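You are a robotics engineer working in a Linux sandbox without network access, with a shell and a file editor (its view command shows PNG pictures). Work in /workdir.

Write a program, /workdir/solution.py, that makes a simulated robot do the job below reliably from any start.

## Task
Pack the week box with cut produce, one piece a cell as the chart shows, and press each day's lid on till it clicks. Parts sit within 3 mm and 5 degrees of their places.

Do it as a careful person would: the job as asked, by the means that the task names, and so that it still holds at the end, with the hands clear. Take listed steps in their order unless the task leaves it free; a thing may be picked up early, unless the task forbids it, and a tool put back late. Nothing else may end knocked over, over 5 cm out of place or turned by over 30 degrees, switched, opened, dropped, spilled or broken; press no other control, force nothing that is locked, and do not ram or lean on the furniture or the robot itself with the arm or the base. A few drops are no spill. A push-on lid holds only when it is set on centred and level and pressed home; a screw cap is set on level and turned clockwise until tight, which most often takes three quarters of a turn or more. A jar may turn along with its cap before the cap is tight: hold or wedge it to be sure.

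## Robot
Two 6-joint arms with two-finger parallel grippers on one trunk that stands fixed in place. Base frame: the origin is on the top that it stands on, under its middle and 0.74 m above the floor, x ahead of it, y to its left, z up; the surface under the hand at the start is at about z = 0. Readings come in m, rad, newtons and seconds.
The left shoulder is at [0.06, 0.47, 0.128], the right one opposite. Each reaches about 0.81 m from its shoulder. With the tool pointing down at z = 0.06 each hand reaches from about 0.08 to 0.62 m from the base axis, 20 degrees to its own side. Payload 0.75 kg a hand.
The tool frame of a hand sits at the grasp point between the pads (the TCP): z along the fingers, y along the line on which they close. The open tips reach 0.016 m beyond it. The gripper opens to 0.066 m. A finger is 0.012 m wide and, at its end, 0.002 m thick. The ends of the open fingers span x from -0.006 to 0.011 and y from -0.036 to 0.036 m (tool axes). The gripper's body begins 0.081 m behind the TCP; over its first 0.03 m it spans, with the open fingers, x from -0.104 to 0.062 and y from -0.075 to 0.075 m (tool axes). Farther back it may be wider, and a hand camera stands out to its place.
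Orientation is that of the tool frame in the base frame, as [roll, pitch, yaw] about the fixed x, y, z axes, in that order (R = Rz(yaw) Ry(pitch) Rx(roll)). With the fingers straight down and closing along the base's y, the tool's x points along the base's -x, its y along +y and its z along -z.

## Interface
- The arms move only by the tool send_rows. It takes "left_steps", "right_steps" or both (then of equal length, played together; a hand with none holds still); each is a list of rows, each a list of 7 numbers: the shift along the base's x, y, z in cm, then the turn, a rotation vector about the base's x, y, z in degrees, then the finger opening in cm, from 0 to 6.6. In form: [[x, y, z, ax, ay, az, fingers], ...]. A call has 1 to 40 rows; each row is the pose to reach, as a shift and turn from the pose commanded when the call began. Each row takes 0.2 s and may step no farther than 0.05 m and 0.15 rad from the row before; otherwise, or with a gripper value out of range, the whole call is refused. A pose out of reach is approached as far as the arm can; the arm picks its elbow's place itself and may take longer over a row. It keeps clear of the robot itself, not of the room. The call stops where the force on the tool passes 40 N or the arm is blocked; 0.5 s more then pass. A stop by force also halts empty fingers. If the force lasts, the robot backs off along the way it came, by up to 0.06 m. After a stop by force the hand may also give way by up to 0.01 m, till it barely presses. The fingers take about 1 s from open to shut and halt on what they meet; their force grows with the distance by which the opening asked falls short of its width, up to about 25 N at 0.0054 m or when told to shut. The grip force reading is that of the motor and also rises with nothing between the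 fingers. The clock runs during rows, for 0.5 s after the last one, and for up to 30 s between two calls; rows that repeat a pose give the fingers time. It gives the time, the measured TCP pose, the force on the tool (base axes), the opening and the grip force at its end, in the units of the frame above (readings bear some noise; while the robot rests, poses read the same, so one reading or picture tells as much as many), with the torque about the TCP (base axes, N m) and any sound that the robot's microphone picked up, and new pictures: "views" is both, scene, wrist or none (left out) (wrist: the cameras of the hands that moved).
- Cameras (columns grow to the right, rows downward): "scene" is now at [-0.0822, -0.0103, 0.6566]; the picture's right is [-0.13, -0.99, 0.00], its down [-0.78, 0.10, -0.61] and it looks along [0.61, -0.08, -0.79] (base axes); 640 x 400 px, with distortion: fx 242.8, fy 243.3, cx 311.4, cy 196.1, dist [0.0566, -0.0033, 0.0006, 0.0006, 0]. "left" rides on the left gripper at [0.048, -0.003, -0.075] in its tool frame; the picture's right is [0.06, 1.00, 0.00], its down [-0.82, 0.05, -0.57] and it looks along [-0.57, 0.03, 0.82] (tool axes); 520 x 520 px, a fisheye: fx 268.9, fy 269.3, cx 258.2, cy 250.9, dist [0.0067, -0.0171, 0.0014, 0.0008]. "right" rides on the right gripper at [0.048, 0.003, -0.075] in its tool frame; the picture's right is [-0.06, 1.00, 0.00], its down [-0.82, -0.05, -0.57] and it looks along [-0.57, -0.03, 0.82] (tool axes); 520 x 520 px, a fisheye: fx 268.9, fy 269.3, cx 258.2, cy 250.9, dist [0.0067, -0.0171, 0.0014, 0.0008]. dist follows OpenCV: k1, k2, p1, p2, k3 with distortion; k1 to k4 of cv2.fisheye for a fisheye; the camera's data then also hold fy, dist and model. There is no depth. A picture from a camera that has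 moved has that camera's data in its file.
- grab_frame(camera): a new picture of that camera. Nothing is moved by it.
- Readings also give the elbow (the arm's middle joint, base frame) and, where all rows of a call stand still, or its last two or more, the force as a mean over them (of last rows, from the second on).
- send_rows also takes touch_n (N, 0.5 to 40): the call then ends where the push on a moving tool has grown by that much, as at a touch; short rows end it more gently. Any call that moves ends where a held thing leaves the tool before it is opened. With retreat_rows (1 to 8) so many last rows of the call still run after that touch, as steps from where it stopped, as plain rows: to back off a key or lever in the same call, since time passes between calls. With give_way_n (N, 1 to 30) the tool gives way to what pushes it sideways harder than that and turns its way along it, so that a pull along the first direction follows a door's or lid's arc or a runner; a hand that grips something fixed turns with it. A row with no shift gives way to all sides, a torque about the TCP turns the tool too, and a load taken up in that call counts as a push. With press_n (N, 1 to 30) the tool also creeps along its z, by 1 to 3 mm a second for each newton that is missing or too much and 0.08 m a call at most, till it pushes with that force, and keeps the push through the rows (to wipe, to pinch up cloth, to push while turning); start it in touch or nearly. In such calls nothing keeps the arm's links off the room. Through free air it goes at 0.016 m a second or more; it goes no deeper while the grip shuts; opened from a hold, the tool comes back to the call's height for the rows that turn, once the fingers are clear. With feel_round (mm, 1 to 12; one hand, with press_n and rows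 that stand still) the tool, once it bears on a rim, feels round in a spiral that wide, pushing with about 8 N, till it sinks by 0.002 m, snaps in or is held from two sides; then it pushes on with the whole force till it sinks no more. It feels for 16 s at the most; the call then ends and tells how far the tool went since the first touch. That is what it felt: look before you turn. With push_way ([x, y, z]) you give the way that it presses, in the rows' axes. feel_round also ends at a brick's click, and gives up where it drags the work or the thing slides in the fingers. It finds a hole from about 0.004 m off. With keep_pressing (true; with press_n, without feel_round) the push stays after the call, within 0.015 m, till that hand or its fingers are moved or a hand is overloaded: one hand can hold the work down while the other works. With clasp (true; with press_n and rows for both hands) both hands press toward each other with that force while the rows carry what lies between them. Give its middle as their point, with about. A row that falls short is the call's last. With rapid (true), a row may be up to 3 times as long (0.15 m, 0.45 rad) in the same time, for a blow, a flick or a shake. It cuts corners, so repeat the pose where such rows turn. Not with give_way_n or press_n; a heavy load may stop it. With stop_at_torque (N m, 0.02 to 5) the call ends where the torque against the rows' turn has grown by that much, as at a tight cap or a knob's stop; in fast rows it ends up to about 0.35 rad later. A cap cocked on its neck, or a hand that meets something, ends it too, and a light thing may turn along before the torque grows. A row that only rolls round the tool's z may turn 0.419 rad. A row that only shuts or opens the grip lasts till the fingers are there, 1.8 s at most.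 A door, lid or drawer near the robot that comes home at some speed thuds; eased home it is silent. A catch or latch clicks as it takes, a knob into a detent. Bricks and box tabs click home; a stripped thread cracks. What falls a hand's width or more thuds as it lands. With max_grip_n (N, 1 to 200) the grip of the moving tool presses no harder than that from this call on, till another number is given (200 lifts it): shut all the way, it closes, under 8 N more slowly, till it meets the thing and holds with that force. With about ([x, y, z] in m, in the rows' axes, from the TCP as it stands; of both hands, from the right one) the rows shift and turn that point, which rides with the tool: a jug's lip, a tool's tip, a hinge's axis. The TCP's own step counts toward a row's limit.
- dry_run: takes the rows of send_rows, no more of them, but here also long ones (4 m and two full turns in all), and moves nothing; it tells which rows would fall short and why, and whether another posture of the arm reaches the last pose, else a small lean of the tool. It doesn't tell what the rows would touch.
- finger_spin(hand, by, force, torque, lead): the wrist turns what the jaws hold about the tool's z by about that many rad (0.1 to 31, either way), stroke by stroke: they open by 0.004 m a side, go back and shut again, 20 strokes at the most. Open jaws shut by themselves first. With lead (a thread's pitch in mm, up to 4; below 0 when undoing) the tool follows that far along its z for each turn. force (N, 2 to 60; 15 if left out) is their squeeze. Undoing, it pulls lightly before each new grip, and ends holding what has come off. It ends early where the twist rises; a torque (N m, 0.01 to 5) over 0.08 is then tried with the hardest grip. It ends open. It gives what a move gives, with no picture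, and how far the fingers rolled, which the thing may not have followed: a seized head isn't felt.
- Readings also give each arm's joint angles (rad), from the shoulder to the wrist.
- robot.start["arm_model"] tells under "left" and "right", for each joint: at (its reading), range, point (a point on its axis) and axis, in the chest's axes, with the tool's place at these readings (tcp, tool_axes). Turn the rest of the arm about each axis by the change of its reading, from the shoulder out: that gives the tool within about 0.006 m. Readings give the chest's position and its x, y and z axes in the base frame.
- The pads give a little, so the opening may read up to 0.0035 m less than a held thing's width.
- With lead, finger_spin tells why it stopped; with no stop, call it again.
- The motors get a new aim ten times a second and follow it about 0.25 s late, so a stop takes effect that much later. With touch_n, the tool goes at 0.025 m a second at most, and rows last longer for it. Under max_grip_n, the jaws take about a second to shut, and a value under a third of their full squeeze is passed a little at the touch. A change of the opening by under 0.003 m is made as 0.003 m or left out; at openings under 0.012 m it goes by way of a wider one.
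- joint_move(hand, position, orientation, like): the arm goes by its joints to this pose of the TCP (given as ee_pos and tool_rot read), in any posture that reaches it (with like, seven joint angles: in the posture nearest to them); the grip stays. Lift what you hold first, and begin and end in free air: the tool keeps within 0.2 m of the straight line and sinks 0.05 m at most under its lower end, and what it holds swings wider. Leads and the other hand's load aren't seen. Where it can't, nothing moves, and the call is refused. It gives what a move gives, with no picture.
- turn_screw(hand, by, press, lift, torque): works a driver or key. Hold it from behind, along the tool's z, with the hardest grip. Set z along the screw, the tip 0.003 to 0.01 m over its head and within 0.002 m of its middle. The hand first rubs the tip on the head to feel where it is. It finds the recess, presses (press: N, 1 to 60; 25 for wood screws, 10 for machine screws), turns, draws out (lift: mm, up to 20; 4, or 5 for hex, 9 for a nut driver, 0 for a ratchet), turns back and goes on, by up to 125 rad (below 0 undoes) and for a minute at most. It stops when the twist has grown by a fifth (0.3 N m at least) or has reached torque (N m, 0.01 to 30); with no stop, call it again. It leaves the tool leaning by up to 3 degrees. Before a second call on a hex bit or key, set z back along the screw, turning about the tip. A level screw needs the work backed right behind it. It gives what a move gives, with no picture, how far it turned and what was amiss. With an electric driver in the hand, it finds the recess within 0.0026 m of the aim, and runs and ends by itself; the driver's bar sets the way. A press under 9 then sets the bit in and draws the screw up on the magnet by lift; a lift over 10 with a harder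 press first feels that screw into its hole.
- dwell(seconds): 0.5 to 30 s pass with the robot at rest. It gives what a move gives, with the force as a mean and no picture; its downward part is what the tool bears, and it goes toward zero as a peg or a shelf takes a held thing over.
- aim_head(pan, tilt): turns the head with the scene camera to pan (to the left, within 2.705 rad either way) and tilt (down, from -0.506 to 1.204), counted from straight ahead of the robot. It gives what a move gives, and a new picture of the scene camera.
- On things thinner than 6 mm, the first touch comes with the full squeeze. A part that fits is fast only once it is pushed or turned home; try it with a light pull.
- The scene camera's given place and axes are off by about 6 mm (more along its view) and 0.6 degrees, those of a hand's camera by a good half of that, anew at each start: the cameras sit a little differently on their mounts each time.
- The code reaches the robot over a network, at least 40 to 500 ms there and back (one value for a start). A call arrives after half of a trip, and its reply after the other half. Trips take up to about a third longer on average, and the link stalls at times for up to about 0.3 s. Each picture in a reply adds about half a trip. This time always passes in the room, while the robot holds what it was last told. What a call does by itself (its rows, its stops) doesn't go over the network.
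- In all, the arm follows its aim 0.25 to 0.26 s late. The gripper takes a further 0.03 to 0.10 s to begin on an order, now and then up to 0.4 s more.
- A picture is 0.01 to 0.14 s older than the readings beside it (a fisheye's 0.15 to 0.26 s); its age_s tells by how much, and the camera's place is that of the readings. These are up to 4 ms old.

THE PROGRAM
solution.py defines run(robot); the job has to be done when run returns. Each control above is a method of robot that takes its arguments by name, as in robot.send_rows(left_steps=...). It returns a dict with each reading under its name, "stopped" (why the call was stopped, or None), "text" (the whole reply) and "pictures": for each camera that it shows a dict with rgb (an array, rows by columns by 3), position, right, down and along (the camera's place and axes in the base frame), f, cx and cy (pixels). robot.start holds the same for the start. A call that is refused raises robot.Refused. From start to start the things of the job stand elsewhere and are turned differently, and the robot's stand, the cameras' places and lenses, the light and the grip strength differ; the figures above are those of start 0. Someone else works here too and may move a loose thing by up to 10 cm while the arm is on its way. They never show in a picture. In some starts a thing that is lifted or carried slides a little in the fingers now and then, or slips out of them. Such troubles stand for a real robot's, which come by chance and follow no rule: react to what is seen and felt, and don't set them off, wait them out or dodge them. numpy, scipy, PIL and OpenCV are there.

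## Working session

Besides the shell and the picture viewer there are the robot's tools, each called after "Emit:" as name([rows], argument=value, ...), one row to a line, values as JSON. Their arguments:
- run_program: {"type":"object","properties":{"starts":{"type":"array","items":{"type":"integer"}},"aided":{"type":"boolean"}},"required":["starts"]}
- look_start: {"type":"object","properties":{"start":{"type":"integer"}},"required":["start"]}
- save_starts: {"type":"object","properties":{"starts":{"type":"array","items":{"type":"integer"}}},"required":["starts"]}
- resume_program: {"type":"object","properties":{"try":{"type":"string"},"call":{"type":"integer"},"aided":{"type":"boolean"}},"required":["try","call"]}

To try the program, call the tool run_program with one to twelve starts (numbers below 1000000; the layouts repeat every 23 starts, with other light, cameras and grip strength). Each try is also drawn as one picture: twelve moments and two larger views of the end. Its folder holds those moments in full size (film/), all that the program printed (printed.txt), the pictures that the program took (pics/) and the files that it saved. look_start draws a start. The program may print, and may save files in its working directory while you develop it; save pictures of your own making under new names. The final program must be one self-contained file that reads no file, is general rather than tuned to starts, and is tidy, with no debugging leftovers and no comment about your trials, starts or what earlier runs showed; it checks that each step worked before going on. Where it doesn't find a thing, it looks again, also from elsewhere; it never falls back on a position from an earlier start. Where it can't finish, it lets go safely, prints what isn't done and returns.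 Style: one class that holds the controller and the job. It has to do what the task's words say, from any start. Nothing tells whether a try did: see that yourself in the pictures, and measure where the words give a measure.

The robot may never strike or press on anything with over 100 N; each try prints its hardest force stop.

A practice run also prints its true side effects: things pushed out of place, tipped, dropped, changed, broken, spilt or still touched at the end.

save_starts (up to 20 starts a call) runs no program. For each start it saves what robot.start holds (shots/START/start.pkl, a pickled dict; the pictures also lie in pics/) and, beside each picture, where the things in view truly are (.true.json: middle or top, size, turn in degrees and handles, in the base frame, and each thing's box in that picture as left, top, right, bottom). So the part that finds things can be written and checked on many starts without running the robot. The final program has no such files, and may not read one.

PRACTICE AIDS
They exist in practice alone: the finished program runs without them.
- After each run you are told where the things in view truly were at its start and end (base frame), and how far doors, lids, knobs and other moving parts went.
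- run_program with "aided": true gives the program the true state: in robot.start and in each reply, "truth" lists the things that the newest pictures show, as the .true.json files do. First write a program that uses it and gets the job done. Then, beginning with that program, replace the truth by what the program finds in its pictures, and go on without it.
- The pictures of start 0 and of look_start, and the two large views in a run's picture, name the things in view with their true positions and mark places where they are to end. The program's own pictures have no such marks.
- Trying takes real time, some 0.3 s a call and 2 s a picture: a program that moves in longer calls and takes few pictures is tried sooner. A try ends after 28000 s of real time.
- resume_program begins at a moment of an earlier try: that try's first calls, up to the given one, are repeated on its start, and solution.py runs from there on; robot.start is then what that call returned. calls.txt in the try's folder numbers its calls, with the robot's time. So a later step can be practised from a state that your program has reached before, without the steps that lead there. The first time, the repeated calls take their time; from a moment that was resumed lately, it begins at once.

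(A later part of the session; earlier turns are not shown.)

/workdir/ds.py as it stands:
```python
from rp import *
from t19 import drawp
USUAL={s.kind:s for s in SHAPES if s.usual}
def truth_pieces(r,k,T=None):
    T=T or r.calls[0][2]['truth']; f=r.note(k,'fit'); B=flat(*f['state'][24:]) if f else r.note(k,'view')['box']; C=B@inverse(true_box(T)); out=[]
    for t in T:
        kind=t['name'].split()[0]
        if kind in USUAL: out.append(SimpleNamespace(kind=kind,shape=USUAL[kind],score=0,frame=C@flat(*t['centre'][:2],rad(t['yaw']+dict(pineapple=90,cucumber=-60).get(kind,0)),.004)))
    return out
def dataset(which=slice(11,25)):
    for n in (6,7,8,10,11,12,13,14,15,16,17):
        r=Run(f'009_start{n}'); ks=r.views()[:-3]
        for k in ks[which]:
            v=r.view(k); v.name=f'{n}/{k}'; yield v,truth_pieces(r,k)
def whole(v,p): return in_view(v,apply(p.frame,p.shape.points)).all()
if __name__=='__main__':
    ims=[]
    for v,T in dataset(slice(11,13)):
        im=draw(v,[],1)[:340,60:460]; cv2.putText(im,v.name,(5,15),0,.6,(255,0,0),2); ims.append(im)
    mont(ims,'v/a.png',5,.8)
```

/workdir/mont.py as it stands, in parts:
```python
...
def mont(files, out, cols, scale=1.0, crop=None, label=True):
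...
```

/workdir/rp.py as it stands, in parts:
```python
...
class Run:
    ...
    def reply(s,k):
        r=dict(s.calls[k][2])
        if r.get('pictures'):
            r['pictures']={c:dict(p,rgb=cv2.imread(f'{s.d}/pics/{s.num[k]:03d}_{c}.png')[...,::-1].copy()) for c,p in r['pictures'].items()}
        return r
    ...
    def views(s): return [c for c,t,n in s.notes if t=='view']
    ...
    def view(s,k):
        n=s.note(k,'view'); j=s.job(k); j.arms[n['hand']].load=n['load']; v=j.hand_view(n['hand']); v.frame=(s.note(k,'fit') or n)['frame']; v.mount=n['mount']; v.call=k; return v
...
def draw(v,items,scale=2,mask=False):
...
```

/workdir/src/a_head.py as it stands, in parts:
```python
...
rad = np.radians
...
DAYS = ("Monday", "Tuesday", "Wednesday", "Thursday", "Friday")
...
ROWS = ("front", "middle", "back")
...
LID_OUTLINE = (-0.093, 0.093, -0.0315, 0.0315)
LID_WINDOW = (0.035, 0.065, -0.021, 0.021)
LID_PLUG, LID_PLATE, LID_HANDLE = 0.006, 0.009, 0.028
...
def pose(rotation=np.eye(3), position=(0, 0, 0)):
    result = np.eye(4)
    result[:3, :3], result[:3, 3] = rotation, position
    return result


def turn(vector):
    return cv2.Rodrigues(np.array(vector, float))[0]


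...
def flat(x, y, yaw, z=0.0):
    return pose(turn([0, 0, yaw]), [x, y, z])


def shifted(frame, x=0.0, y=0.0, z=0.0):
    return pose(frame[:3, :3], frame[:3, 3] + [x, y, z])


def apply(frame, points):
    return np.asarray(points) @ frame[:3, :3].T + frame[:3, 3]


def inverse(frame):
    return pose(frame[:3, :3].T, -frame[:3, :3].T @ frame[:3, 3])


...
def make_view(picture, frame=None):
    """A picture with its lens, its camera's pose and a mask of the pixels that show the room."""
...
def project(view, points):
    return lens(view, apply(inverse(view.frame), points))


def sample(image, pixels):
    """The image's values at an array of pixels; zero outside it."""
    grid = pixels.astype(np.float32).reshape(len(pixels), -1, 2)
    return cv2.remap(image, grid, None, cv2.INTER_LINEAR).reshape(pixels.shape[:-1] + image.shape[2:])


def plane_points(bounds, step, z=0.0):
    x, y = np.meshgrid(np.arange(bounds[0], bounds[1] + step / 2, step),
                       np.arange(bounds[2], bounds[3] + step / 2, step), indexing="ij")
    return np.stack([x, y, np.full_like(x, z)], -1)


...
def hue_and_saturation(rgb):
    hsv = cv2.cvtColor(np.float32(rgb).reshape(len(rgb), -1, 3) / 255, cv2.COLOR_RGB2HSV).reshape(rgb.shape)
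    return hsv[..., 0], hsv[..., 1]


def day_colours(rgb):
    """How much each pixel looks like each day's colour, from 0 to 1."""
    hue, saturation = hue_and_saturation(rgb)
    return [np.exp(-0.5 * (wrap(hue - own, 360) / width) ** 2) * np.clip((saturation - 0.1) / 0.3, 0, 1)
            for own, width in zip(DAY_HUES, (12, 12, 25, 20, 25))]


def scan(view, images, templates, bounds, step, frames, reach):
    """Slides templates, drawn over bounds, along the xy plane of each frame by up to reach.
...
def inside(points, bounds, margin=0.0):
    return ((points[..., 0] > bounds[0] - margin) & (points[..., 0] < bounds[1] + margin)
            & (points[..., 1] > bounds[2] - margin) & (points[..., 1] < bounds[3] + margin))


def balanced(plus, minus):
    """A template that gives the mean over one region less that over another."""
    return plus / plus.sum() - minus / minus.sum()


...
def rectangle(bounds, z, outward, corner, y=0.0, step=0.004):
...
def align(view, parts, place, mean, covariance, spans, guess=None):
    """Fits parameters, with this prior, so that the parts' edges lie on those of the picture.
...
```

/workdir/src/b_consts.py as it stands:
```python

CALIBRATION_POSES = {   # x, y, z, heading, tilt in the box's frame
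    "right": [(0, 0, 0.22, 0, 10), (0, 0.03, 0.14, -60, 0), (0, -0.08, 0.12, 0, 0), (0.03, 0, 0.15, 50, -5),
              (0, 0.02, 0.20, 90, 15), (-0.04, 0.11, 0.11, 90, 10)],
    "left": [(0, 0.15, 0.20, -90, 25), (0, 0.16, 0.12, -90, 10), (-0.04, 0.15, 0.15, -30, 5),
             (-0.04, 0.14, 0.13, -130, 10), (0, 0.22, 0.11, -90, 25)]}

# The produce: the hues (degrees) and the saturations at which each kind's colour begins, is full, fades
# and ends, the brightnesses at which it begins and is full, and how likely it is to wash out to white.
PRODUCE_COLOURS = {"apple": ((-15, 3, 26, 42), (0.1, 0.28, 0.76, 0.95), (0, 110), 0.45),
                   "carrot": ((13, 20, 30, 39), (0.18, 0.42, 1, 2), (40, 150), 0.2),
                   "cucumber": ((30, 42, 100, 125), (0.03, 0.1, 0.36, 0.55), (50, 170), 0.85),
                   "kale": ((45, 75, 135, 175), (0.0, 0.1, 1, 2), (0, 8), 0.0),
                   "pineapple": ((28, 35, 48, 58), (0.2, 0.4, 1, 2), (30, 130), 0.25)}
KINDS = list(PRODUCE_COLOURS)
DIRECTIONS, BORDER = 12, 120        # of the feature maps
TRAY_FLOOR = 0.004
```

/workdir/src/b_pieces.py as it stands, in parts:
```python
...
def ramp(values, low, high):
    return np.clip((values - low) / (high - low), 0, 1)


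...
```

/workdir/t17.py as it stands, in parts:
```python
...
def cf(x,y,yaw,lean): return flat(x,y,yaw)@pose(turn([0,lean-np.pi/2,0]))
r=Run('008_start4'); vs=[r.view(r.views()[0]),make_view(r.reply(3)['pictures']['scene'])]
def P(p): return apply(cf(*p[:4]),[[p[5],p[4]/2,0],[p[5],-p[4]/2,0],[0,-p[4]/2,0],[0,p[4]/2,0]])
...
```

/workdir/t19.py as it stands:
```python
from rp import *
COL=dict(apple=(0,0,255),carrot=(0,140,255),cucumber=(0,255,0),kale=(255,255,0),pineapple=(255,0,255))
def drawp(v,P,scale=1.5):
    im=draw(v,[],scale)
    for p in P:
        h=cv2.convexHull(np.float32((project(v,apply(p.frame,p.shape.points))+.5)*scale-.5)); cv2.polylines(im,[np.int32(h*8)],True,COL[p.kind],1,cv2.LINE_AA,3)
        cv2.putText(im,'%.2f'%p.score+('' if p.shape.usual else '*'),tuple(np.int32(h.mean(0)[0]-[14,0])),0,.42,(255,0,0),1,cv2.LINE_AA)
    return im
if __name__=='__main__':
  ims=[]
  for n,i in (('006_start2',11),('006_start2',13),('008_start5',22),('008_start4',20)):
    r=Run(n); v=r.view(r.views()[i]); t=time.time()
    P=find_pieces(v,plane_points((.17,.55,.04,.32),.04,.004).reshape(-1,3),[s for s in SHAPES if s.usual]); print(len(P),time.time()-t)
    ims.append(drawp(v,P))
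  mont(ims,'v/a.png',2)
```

View /workdir/v/a.png

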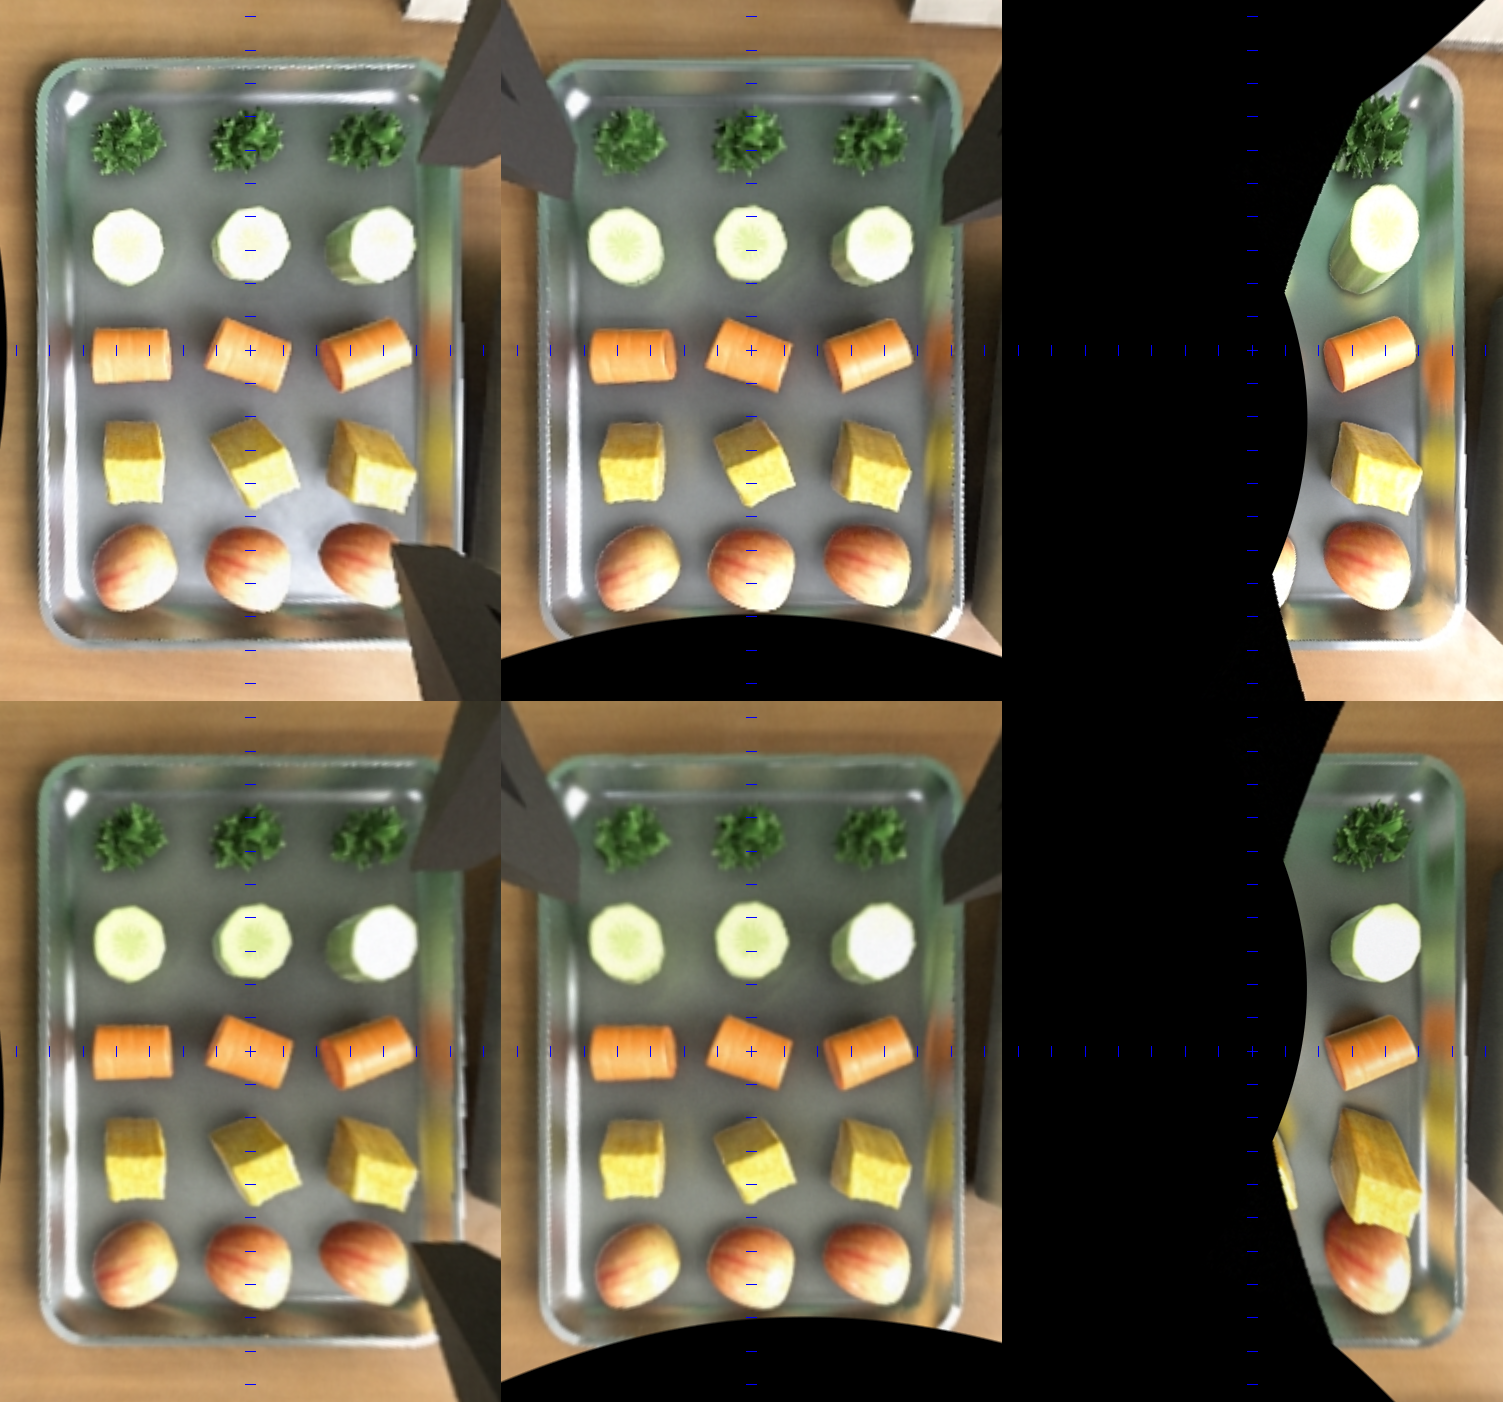

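```bash
cd /workdir && cat > t30.py <<'EOF'
from ds import *
ims=[]
for n in (7,9,14):
    r=Run(f'009_start{n}'); 
    ims.append(r.reply(3)['pictures']['scene']['rgb'][...,::-1])
for n in (7,14):
    r=Run(f'009_start{n}'); ks=r.views()
    for k in ks[-3:]: ims.append(cv2.resize(r.view(k).rgb[...,::-1],(400,400)))
mont(ims,'v/a.png',3,.85)
EOF
python3 t30.py; cat e4.py
```

```text
def run(robot):
    np.set_printoptions(suppress=True,linewidth=200)
    R=Recorder(robot); j=Logged(R); T=robot.start['truth']; rng=np.random.default_rng(int(abs(robot.start['left_ee_pos'][0])*1e4))
    try:
        j.park('left'); j.park('right'); j.find_box()
        j.calibrate('right'); j.calibrate('left')
        C=j.box@inverse(true_box(T)); P=[t for t in T if t['name']!='week box']
        c=np.mean([t['centre'] for t in P],0)
        for dx,dy,z,h,tl in ((0,0,.24,-90,0),(.02,0,.24,0,-5),(0,-.03,.2,-45,-10)):
            j.move('left',hand_pose((c[0]+dx,c[1]+dy,z),rad(h),rad(tl))); j.check_box('left')
        for n in ('apple','pine','carrot','cucu','kale'):
            Q=[t for t in P if t['name'].startswith(n)]
            for t in [Q[i] for i in rng.permutation(len(Q))[:2]]:
                g=hand_pose((*apply(C,t['centre'])[:2],.075),rad(t['yaw']+(90 if n=='pine' else 0)),rad(rng.choice([0,0,10])))
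                if j.posture('left',g) is None: continue
                j.move('left',g); j.check_box('left')
        j.move('left',shifted(j.where('left'),z=.05)); j.park('left')
        t=min(P,key=lambda t:np.linalg.norm(np.array(t['centre'][:2])-[.06,-.47]))
        for tl in (10,15,20,25,30,35):
            g=hand_pose((*apply(C,t['centre'])[:2],.085),rad(75),rad(tl))
            if j.posture('right',g) is not None: j.move('right',shifted(g,y=-.1,z=.05),g); j.check_box('right'); j.move('right',shifted(g,y=-.1,z=.05)); print('right tilt',tl); break
        for p,h in (((.45,-.15,.2),0),((.5,-.44,.2),0),((.32,-.44,.22),0)):
            j.move('right',hand_pose(p,rad(h),0)); j.check_box('right')
        print([ '%.2f/%.0f'%(n['share'],n['surprise']) for c,t,n in R.notes if t=='fit'],len([1 for c,t,n in R.notes if t=='view']), ((j.box-true_box(T))[:2,3]*1000).round())
    except Exception: _tb.print_exc()
    finally: R.dump()
```

View /workdir/v/a.png

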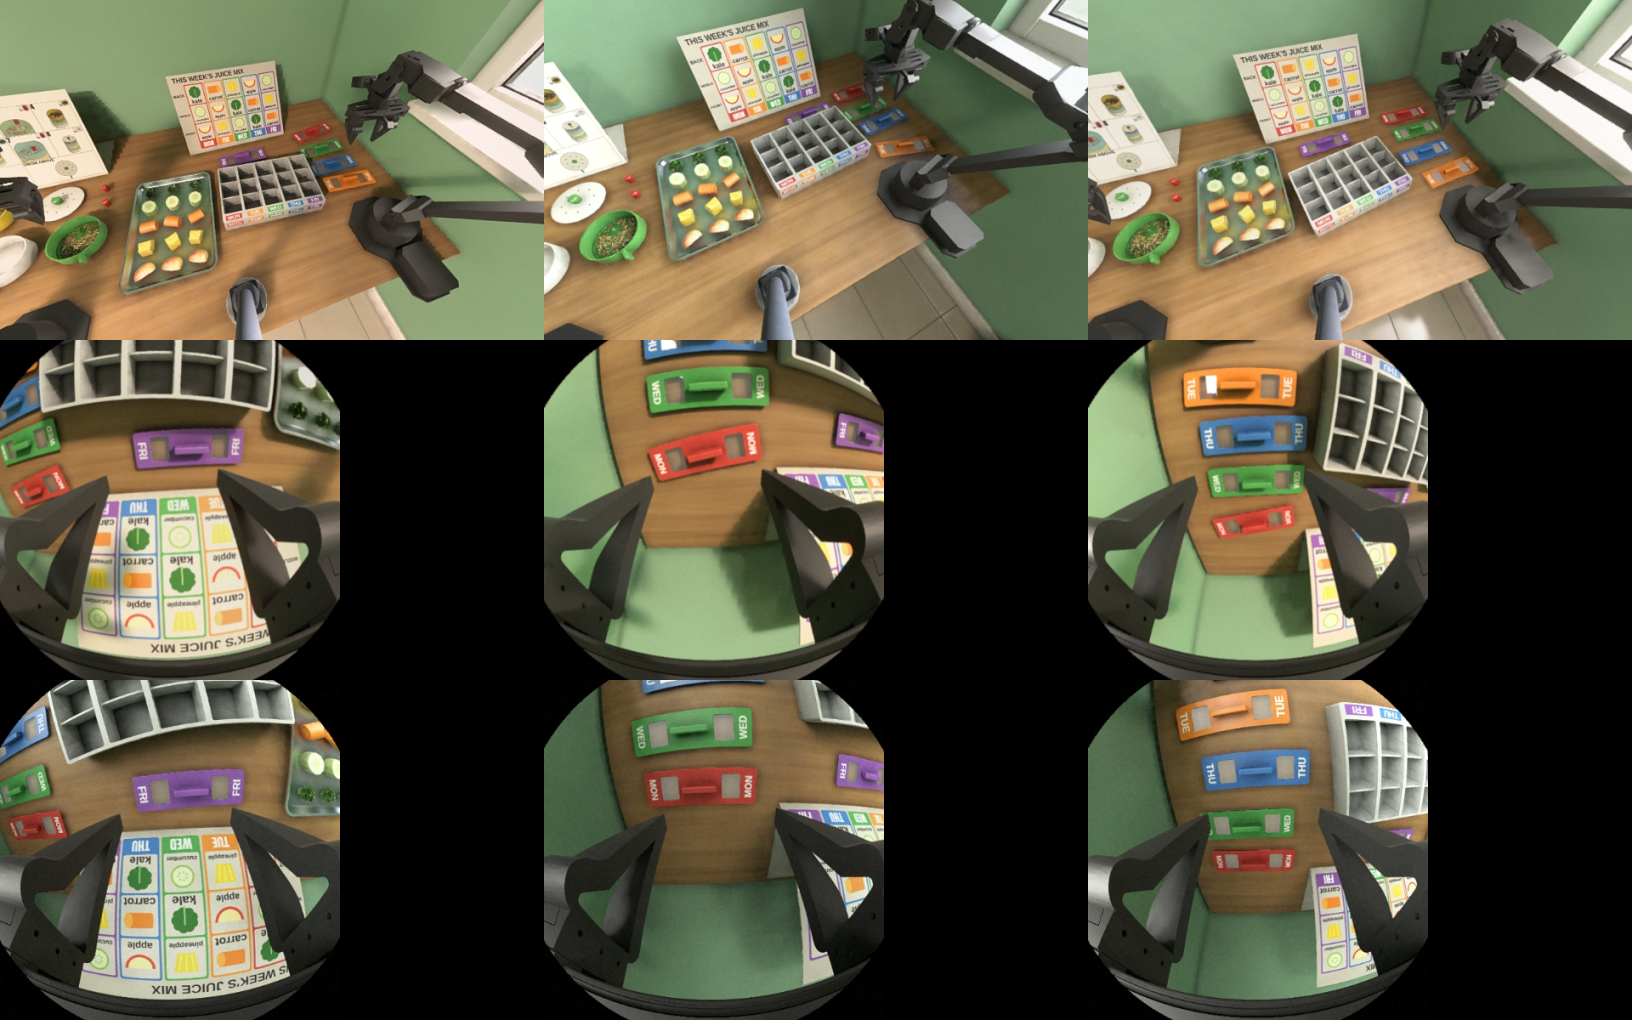

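```bash
cd /workdir && cat >> src/b_consts.py <<'EOF'
TRAY_OUTLINE, TRAY_FLAT, TRAY_RIM = (-0.176, 0.176, -0.127, 0.127), (-0.156, 0.156, -0.107, 0.107), 0.02

# The chart. Its frame lies at the middle of the card's foot, x up the card and y towards Monday.
CHART_LEAN = rad(28)
CHART_COLUMNS = 0.126 - 0.0715 * np.arange(len(DAYS))
CHART_HEADING = (0.019, 0.051, -0.034, 0.034)
CHART_ROWS = np.array([0.0865, 0.158, 0.230])
EOF
cat > src/b_things.py <<'EOF'


# ---------------------------------------------------------------- tray, lids and chart

def warmth(view):
    """A grey picture in which the table is light and the steel tray dark."""
    return view.log[..., 0] - view.log[..., 2]


def scan_for_tray(view, around, reach):
    """The tray's rough pose, by its grey rim on the table."""
    step = 0.004
    bounds = np.array(TRAY_OUTLINE) + [-0.016, 0.016, -0.016, 0.016]
    points = plane_points(bounds, step)
    tray = inside(points, TRAY_OUTLINE)
    frames = [around @ flat(0, 0, yaw, TRAY_RIM) for yaw in rad(np.arange(-30, 31, 3))]
    grey = ramp(warmth(view), 0.45, 0.2) * ramp(view.log.min(2), 5.5, 5.2) - ramp(warmth(view), 0.25, 0.5)
    score, frame = scan(view, [grey], [balanced(tray & ~inside(points, TRAY_OUTLINE, -0.016), ~tray)], bounds, step, frames, reach)
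    return score, shifted(frame, z=-TRAY_RIM)


def fit_flat(view, image, model, guess, doubt, spans):
    """Fits the place of a level thing. Gives its pose and the share of its edges that were seen."""
    values, _, [(on_edge, in_view)] = align(
        view, [(image, view.mask, model)], lambda at: [inverse(view.frame) @ guess @ flat(*at)],
        np.zeros(len(doubt)), np.diag(np.square(doubt)), spans)
    return guess @ flat(*values), on_edge / max(in_view, 0.4 * len(model))


def fit_tray(view, guess):
    return fit_flat(view, warmth(view), rectangle(TRAY_OUTLINE, TRAY_RIM, -1, 0.025), guess, (0.01, 0.01, 0.04), (6, 4, 3, 2))


def lid_colour(view, day):
    vivid = ramp(hue_and_saturation(view.rgb)[1], 0.5, 0.7) if DAYS[day] == "Tuesday" else 1     # unlike the wood
    return day_colours(view.rgb)[day] * vivid


def scan_for_lid(view, day, around, reach, yaws):
    """A lid's rough pose at the height of around, by its colour, outline and windows."""
    step = 0.003
    bounds = np.array(LID_OUTLINE) + [-0.012, 0.012, -0.012, 0.012]
    points = plane_points(bounds, step)
    plate = inside(points, LID_OUTLINE) & ~inside(np.abs(points), LID_WINDOW)
    frames = [around @ flat(0, 0, yaw, LID_PLATE) for yaw in yaws]
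    score, frame = scan(view, [lid_colour(view, day)], [balanced(plate, ~plate)], bounds, step, frames, reach)
    return score, shifted(frame, z=-LID_PLATE)


def scan_for_chart(view, around, reach, yaws):
    """The chart's pose, by the coloured headings and frames of its columns."""
    step = 0.003
    bounds = (0.009, 0.279, -0.204, 0.171)
    points, templates = plane_points(bounds, step), []
    for y in CHART_COLUMNS:
        cells = np.any([inside(points - [x, y, 0], (-0.031, 0.031, -0.0295, 0.0295)) for x in CHART_ROWS], axis=0)
        column = inside(points - [0, y, 0], (CHART_HEADING[0], 0.267, *CHART_HEADING[2:]))
        templates.append(balanced(column & ~cells, (inside(points - [0, y, 0], (0, 1, -0.045, 0.045)) & ~column) | cells))
    leaning = pose(turn([0, CHART_LEAN - np.pi / 2, 0]))
    frames = [around @ flat(x, 0, yaw) @ leaning for x in np.arange(-reach[0], reach[0] + 0.001, 0.01) for yaw in yaws]
    return scan(view, day_colours(view.rgb), templates, bounds, step, frames, (0.009, reach[1]))
EOF
cat > t31.py <<'EOF'
from ds import *
ims=[]; np.set_printoptions(precision=3)
for n in range(6,18):
    r=Run(f'009_start{n}'); v=make_view(r.reply(3)['pictures']['scene']); t=time.time()
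    s,T=scan_for_tray(v,flat(.33,.1,0),(.2,.3)); t1=time.time()
    L=[scan_for_lid(v,d,flat(.4,-.25,0),(.3,.4),rad(np.arange(0,180,6))) for d in range(5)]; t2=time.time()
    c,C=scan_for_chart(v,flat(.56,-.1,0),(.15,.21),rad(np.arange(-20,21,5))); t3=time.time()
    print(n,'tray %.2f'%s,T[:2,3],'lids',np.array([l[0] for l in L]),'chart %.2f'%c,C[:3,3],'t %.1f %.1f %.1f'%(t1-t,t2-t1,t3-t2))
    items=[(apply(T,rectangle(TRAY_OUTLINE,TRAY_RIM,1,.02,step=.02)[:,0]),(255,0,0))]+[(apply(l[1],rectangle(LID_OUTLINE,LID_PLATE,1,.0,step=.015)[:,0]),(255,255,0)) for l in L]+[(apply(C,[(x,y,0) for x in CHART_ROWS for y in CHART_COLUMNS]),(0,0,0))]
    ims.append(draw(v,items,1.2)[:400,120:620])
    if n!=9:
        w=r.view(r.views()[11]); T2,sh=fit_tray(w,T); c=np.mean([p.frame[:3,3] for p in truth_pieces(r,r.views()[11])],0); print('   fit %.2f'%sh,(T2[:2,3]-c[:2])*1000,(T[:2,3]-c[:2])*1000)
mont(ims,'v/a.png',4,.85)
EOF
python3 t31.py
```

```text
6 tray 1.14 [0.374 0.18 ] lids [0.441 0.293 0.503 0.652 0.223] chart 1.04 [ 0.564 -0.112  0.008] t 0.1 1.6 2.8
   fit 0.97 [-0.318 -0.206] [-5.503  6.19 ]
7 tray 1.03 [0.281 0.159] lids [0.469 0.289 0.477 0.685 0.35 ] chart 1.00 [ 0.564 -0.124  0.008] t 0.1 1.7 3.4
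   fit 1.00 [-0.707 -0.72 ] [ -9.543 -12.375]
8 tray 0.89 [0.375 0.165] lids [0.49  0.445 0.588 0.716 0.58 ] chart 1.18 [ 0.594 -0.133  0.008] t 0.1 1.2 2.7
   fit 0.54 [21.141  1.936] [ 17.898 -14.584]
9 tray 1.42 [0.338 0.084] lids [0.446 0.34  0.616 0.684 0.347] chart 1.55 [ 0.56  -0.214  0.   ] t 0.1 1.5 2.6
10 tray 1.06 [0.35  0.175] lids [0.532 0.484 0.644 0.732 0.696] chart 1.78 [ 0.564 -0.121  0.008] t 0.1 1.7 2.5
   fit 1.00 [ 1.537 -0.529] [12.797 -4.856]
11 tray 1.09 [0.273 0.193] lids [0.56  0.514 0.626 0.763 0.57 ] chart 1.52 [ 0.554 -0.109  0.008] t 0.1 1.2 2.4
   fit 0.60 [ 1.861 21.324] [-16.296  13.846]
12 tray 1.31 [0.322 0.164] lids [0.544 0.605 0.673 0.762 0.542] chart 1.55 [ 0.563 -0.124  0.005] t 0.1 1.1 2.3
   fit 0.99 [ 0.48  -0.633] [-0.144 -9.926]
13 tray 1.11 [0.345 0.163] lids [0.519 0.503 0.595 0.72  0.588] chart 1.18 [ 0.564 -0.127  0.008] t 0.1 1.1 2.2
   fit 1.00 [-0.45  -0.904] [4.69  0.457]
14 tray 1.40 [0.35  0.177] lids [0.542 0.518 0.632 0.773 0.597] chart 1.41 [ 0.559 -0.124 -0.003] t 0.1 1.3 3.4
   fit 0.97 [ 2.847 -1.313] [-8.106 -4.999]
15 tray 1.00 [0.372 0.192] lids [0.568 0.531 0.697 0.783 0.721] chart 1.64 [ 0.554 -0.124  0.008] t 0.1 1.7 3.4
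   fit 1.00 [ 1.866 -0.638] [2.852 2.471]
16 tray 1.02 [0.326 0.168] lids [0.561 0.512 0.698 0.772 0.675] chart 1.59 [ 0.564 -0.115  0.008] t 0.1 1.8 3.4
   fit 0.99 [ 0.266 -0.808] [-1.586 -0.45 ]
17 tray 0.94 [0.358 0.168] lids [0.445 0.379 0.423 0.656 0.191] chart 0.87 [ 0.564 -0.106  0.008] t 0.1 1.6 3.0
   fit 0.94 [-0.34  -0.962] [0.581 5.288]
```

View /workdir/v/a.png

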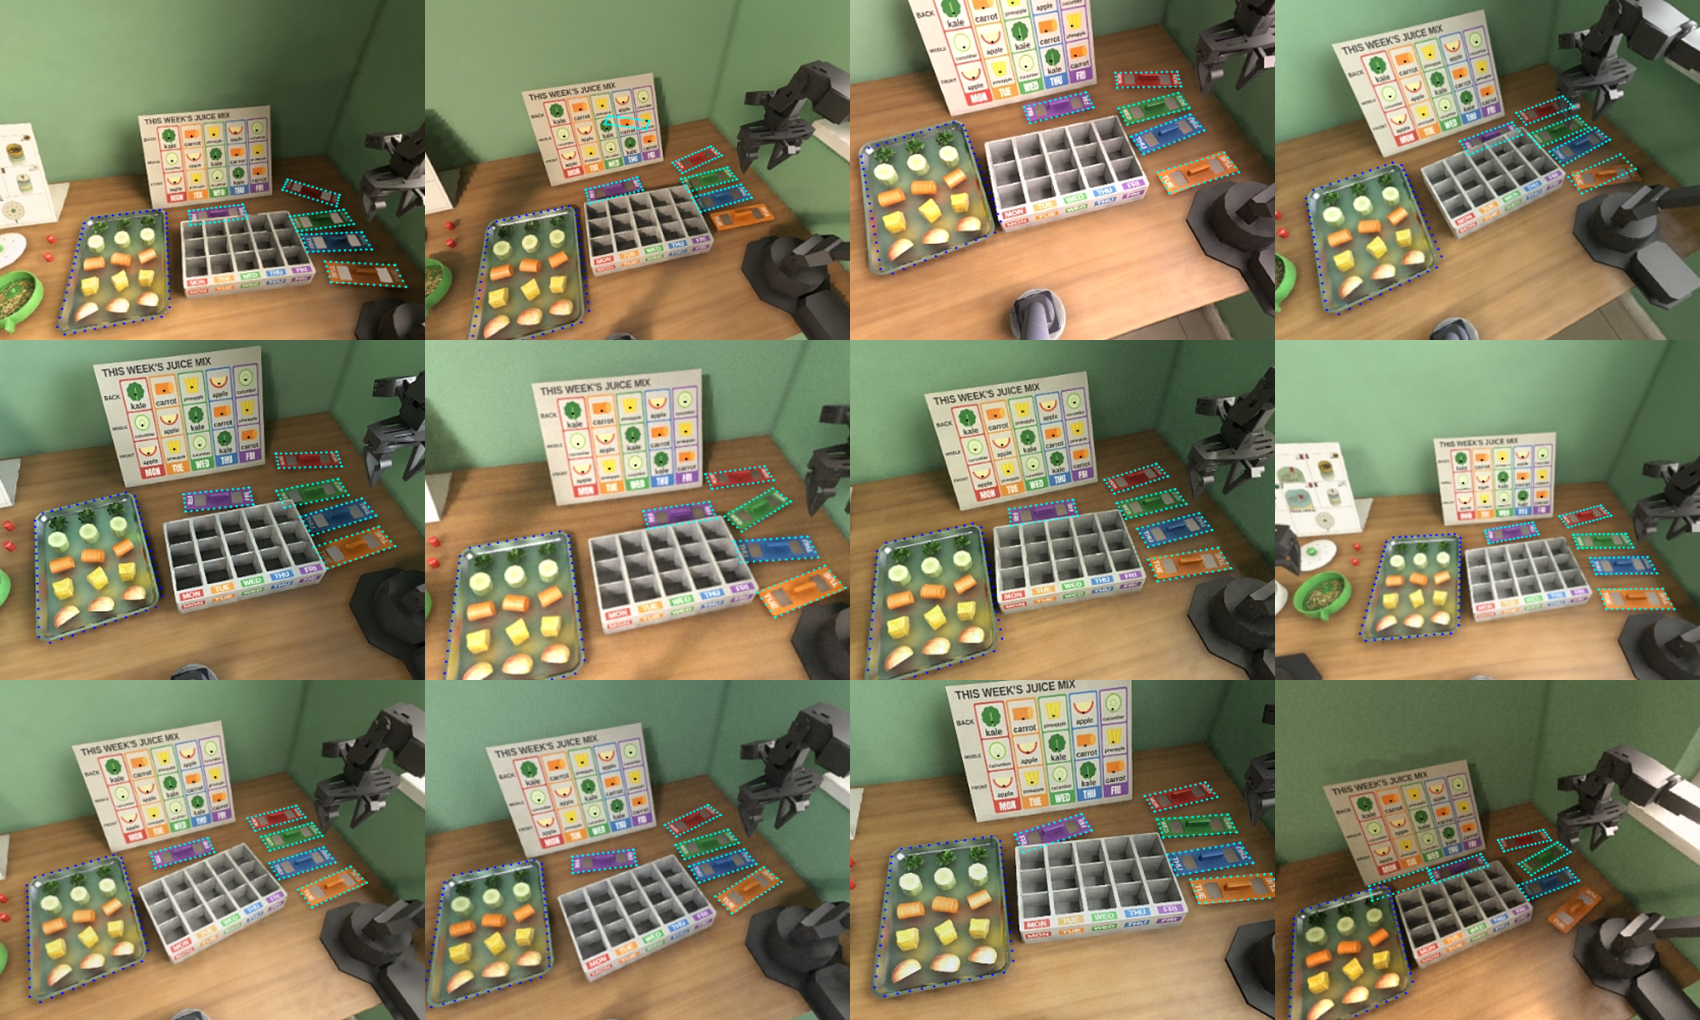

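```bash
cd /workdir && python3 - <<'EOF'
s=open('src/b_things.py').read()
a=s.index('def lid_colour'); b=s.index('def scan_for_lid')
s=s[:a]+'''def lid_colour(view, day):
    """How much each pixel looks like this day's lid. The orange one is told from the wood by its saturation."""
    colour, saturation = day_colours(view.rgb)[day], hue_and_saturation(view.rgb)[1]
    wood = colour * view.mask > 0.5
    if DAYS[day] == "Tuesday" and wood.any():
        return colour * ramp(saturation - np.median(saturation[wood]), 0.07, 0.18)
    return colour


'''+s[b:]
open('src/b_things.py','w').write(s)
EOF
cat > t32.py <<'EOF'
from ds import *
ims=[]; np.set_printoptions(precision=3)
for n in (6,7,8,13,14,17):
    r=Run(f'009_start{n}'); v=make_view(r.reply(3)['pictures']['scene'])
    s,L=scan_for_lid(v,1,flat(.4,-.25,0),(.3,.4),rad(np.arange(0,180,6))); print(n,s,L[:2,3])
    c,C=scan_for_chart(v,flat(.56,-.1,0),(.15,.21),rad(np.arange(-20,21,5)))
    for w in (v,r.view(r.views()[0])):
        c2,C2=scan_for_chart(w,flat(*C[:2,3],0),(.04,.04),rad(np.arange(-10,11,2.5))) if w is not v else (c,C); print('  ',c2,C2[:3,3])
        im=sample(w.rgb,project(w,apply(C2,plane_points((0,.28,-.21,.18),.001))))[::-1,::-1,::-1].copy()
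        for x in CHART_ROWS:
            for y in CHART_COLUMNS: cv2.circle(im,(int(180-y*1000),int(280-x*1000)),1,(255,0,0))
        ims.append(im)
mont(ims,'v/a.png',4,1)
EOF
python3 t32.py
```

```text
6 0.3755251 [ 0.234 -0.469]
   1.0418624 [ 0.564 -0.112  0.008]
   1.786192 [ 0.566 -0.124  0.003]
7 0.40143666 [ 0.25 -0.47]
   0.99650717 [ 0.564 -0.124  0.008]
   0.9755274 [ 0.574 -0.118  0.   ]
8 0.480987 [ 0.217 -0.469]
   1.1781386 [ 0.594 -0.133  0.008]
   1.6987497 [ 0.576 -0.127  0.003]
13 0.53416485 [ 0.205 -0.468]
   1.1781547 [ 0.564 -0.127  0.008]
   1.365173 [ 0.576 -0.136  0.003]
14 0.5553657 [ 0.217 -0.486]
   1.4119242 [ 0.559 -0.124 -0.003]
   1.9115744 [ 0.56  -0.109  0.003]
17 0.47316465 [ 0.219 -0.451]
   0.8715193 [ 0.564 -0.106  0.008]
   1.156012 [ 0.574 -0.115  0.   ]
```

View /workdir/v/a.png

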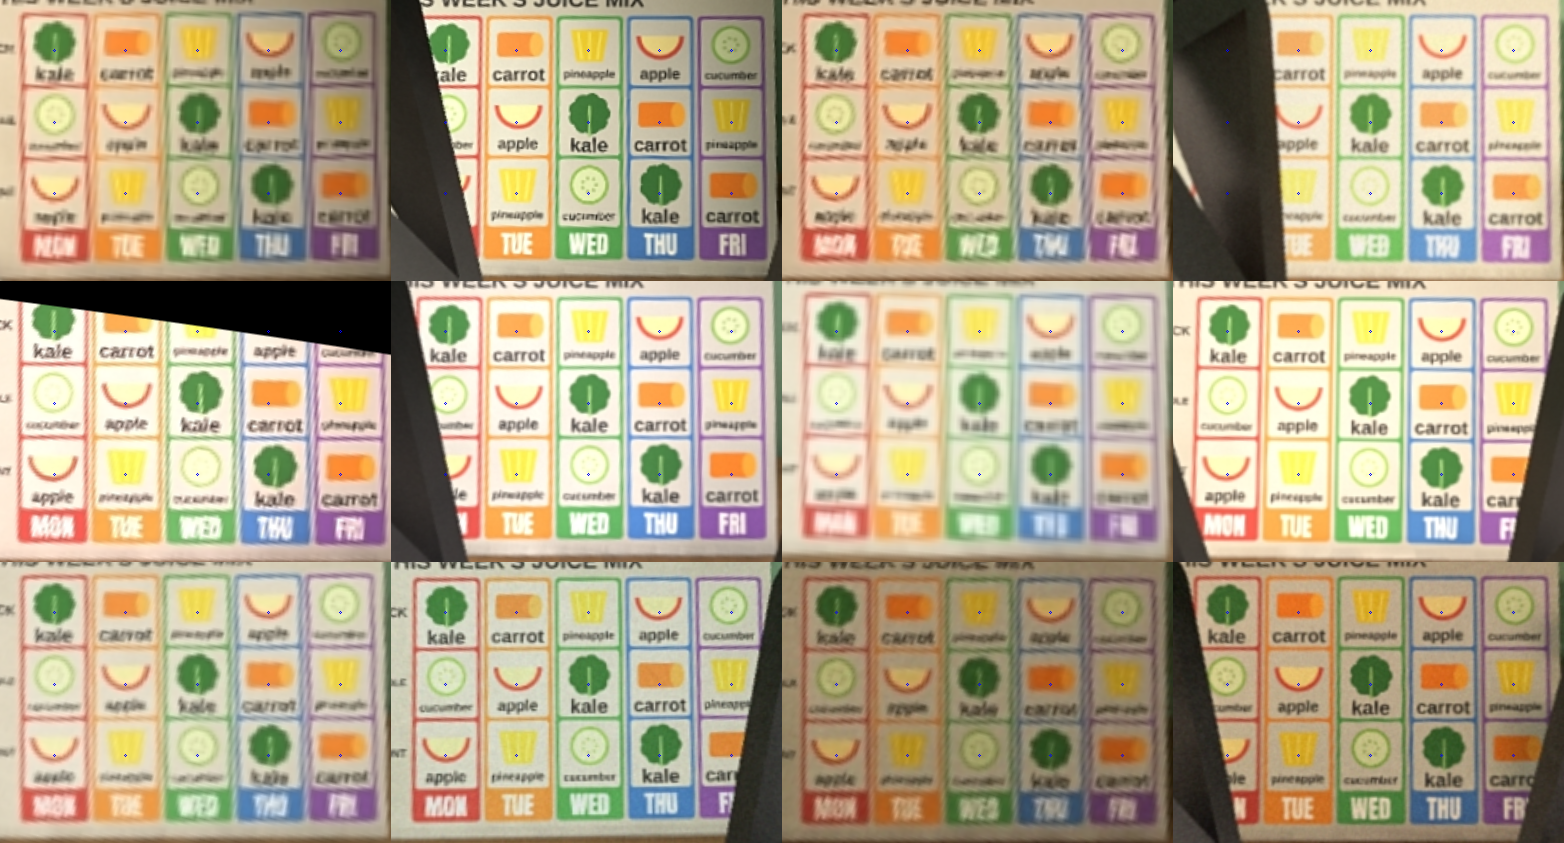

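```bash
cd /workdir && cat >> src/b_things.py <<'EOF'


def chart_icons():
    """The chart's pictures of each kind, a pixel a millimetre."""
    icons = {kind: np.full((45, 53, 3), (240, 238, 230), np.uint8) for kind in KINDS}
    cv2.ellipse(icons["apple"], (26, 14), (24, 23), 0, 0, 180, (215, 60, 50), -1)
    cv2.ellipse(icons["apple"], (26, 14), (20, 19), 0, 0, 180, (250, 235, 175), -1)
    cv2.rectangle(icons["carrot"], (4, 9), (48, 35), (240, 135, 45), -1)
    cv2.circle(icons["cucumber"], (26, 22), 20, (140, 195, 80), -1)
    cv2.circle(icons["cucumber"], (26, 22), 17, (225, 238, 185), -1)
    cv2.circle(icons["kale"], (26, 22), 20, (55, 130, 60), -1)
    cv2.fillConvexPoly(icons["pineapple"], np.int32([(7, 6), (45, 6), (39, 39), (13, 39)]), (248, 215, 60))
    return [cv2.GaussianBlur(np.log(np.float32(icon) + 40), (0, 0), 1.5) for icon in icons.values()]


def read_icons(view, chart):
    """How well each kind's icon matches each cell of the chart: [day, row, kind], zero where it is hidden."""
    matches, icons = np.zeros((len(DAYS), len(ROWS), len(KINDS))), chart_icons()
    opponents = np.float32([[0.33, 1, 0.4], [0.33, -1, 0.4], [0.33, 0, -0.8]])
    for day, row in np.ndindex(matches.shape[:2]):
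        points = plane_points((-0.027, 0.027, -0.031, 0.031), 0.001)[::-1, ::-1] + [CHART_ROWS[row] + 0.0075, CHART_COLUMNS[day], 0]
        pixels = project(view, apply(chart, points))
        if sample(view.mask, pixels).min() > 0.99:
            patch = sample(view.log, pixels) @ opponents
            matches[day, row] = [cv2.matchTemplate(patch, icon @ opponents, cv2.TM_CCOEFF_NORMED).max() for icon in icons]
    return matches
EOF
cat > t33.py <<'EOF'
from ds import *
np.set_printoptions(precision=2)
TRUE=np.array([[KINDS.index(k) for k in d.split()] for d in ('apple cucumber kale','pineapple apple carrot','cucumber kale pineapple','kale carrot apple','carrot pineapple cucumber')])
def rep(name,w,C):
    M=read_icons(w,C); seen=M.any(2); t=np.take_along_axis(M,TRUE[...,None],2)[...,0]; O=M.copy(); np.put_along_axis(O,TRUE[...,None],-1,2)
    if seen.any(): return '%s n%d true %.2f margin %.2f'%(name,seen.sum(),t[seen].min(),(t-O.max(2))[seen].min())
for n in range(6,18):
    r=Run(f'009_start{n}'); v=make_view(r.reply(3)['pictures']['scene'])
    c,C=scan_for_chart(v,flat(.56,-.1,0),(.12,.21),rad(np.arange(-15,16,5))); w=r.view(r.views()[0])
    c2,C2=scan_for_chart(w,flat(*C[:2,3],0),(.04,.04),rad(np.arange(-10,11,2.5))); print(n,rep('head',v,C),'|',rep('hand',w,C2))
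EOF
python3 t33.py
```

```text
6 head n15 true 0.65 margin 0.11 | hand n12 true 0.80 margin 0.31
7 head n15 true 0.74 margin 0.17 | hand n12 true 0.19 margin 0.04
8 head n10 true 0.85 margin 0.23 | hand n12 true 0.87 margin 0.29
9 head n15 true 0.74 margin 0.16 | hand n13 true 0.84 margin 0.31
10 head n15 true 0.81 margin 0.24 | hand n13 true 0.82 margin 0.29
11 head n15 true 0.80 margin 0.23 | hand n14 true 0.93 margin 0.30
12 head n15 true 0.79 margin 0.23 | hand n12 true 0.83 margin 0.31
13 head n15 true 0.65 margin 0.13 | hand n14 true 0.91 margin 0.29
14 head n15 true 0.78 margin 0.22 | hand n14 true 0.87 margin 0.27
15 head n15 true 0.75 margin 0.16 | hand n13 true 0.89 margin 0.30
16 head n15 true 0.88 margin 0.28 | hand n12 true 0.76 margin 0.16
17 head n15 true 0.72 margin 0.11 | hand n11 true 0.84 margin 0.31
```

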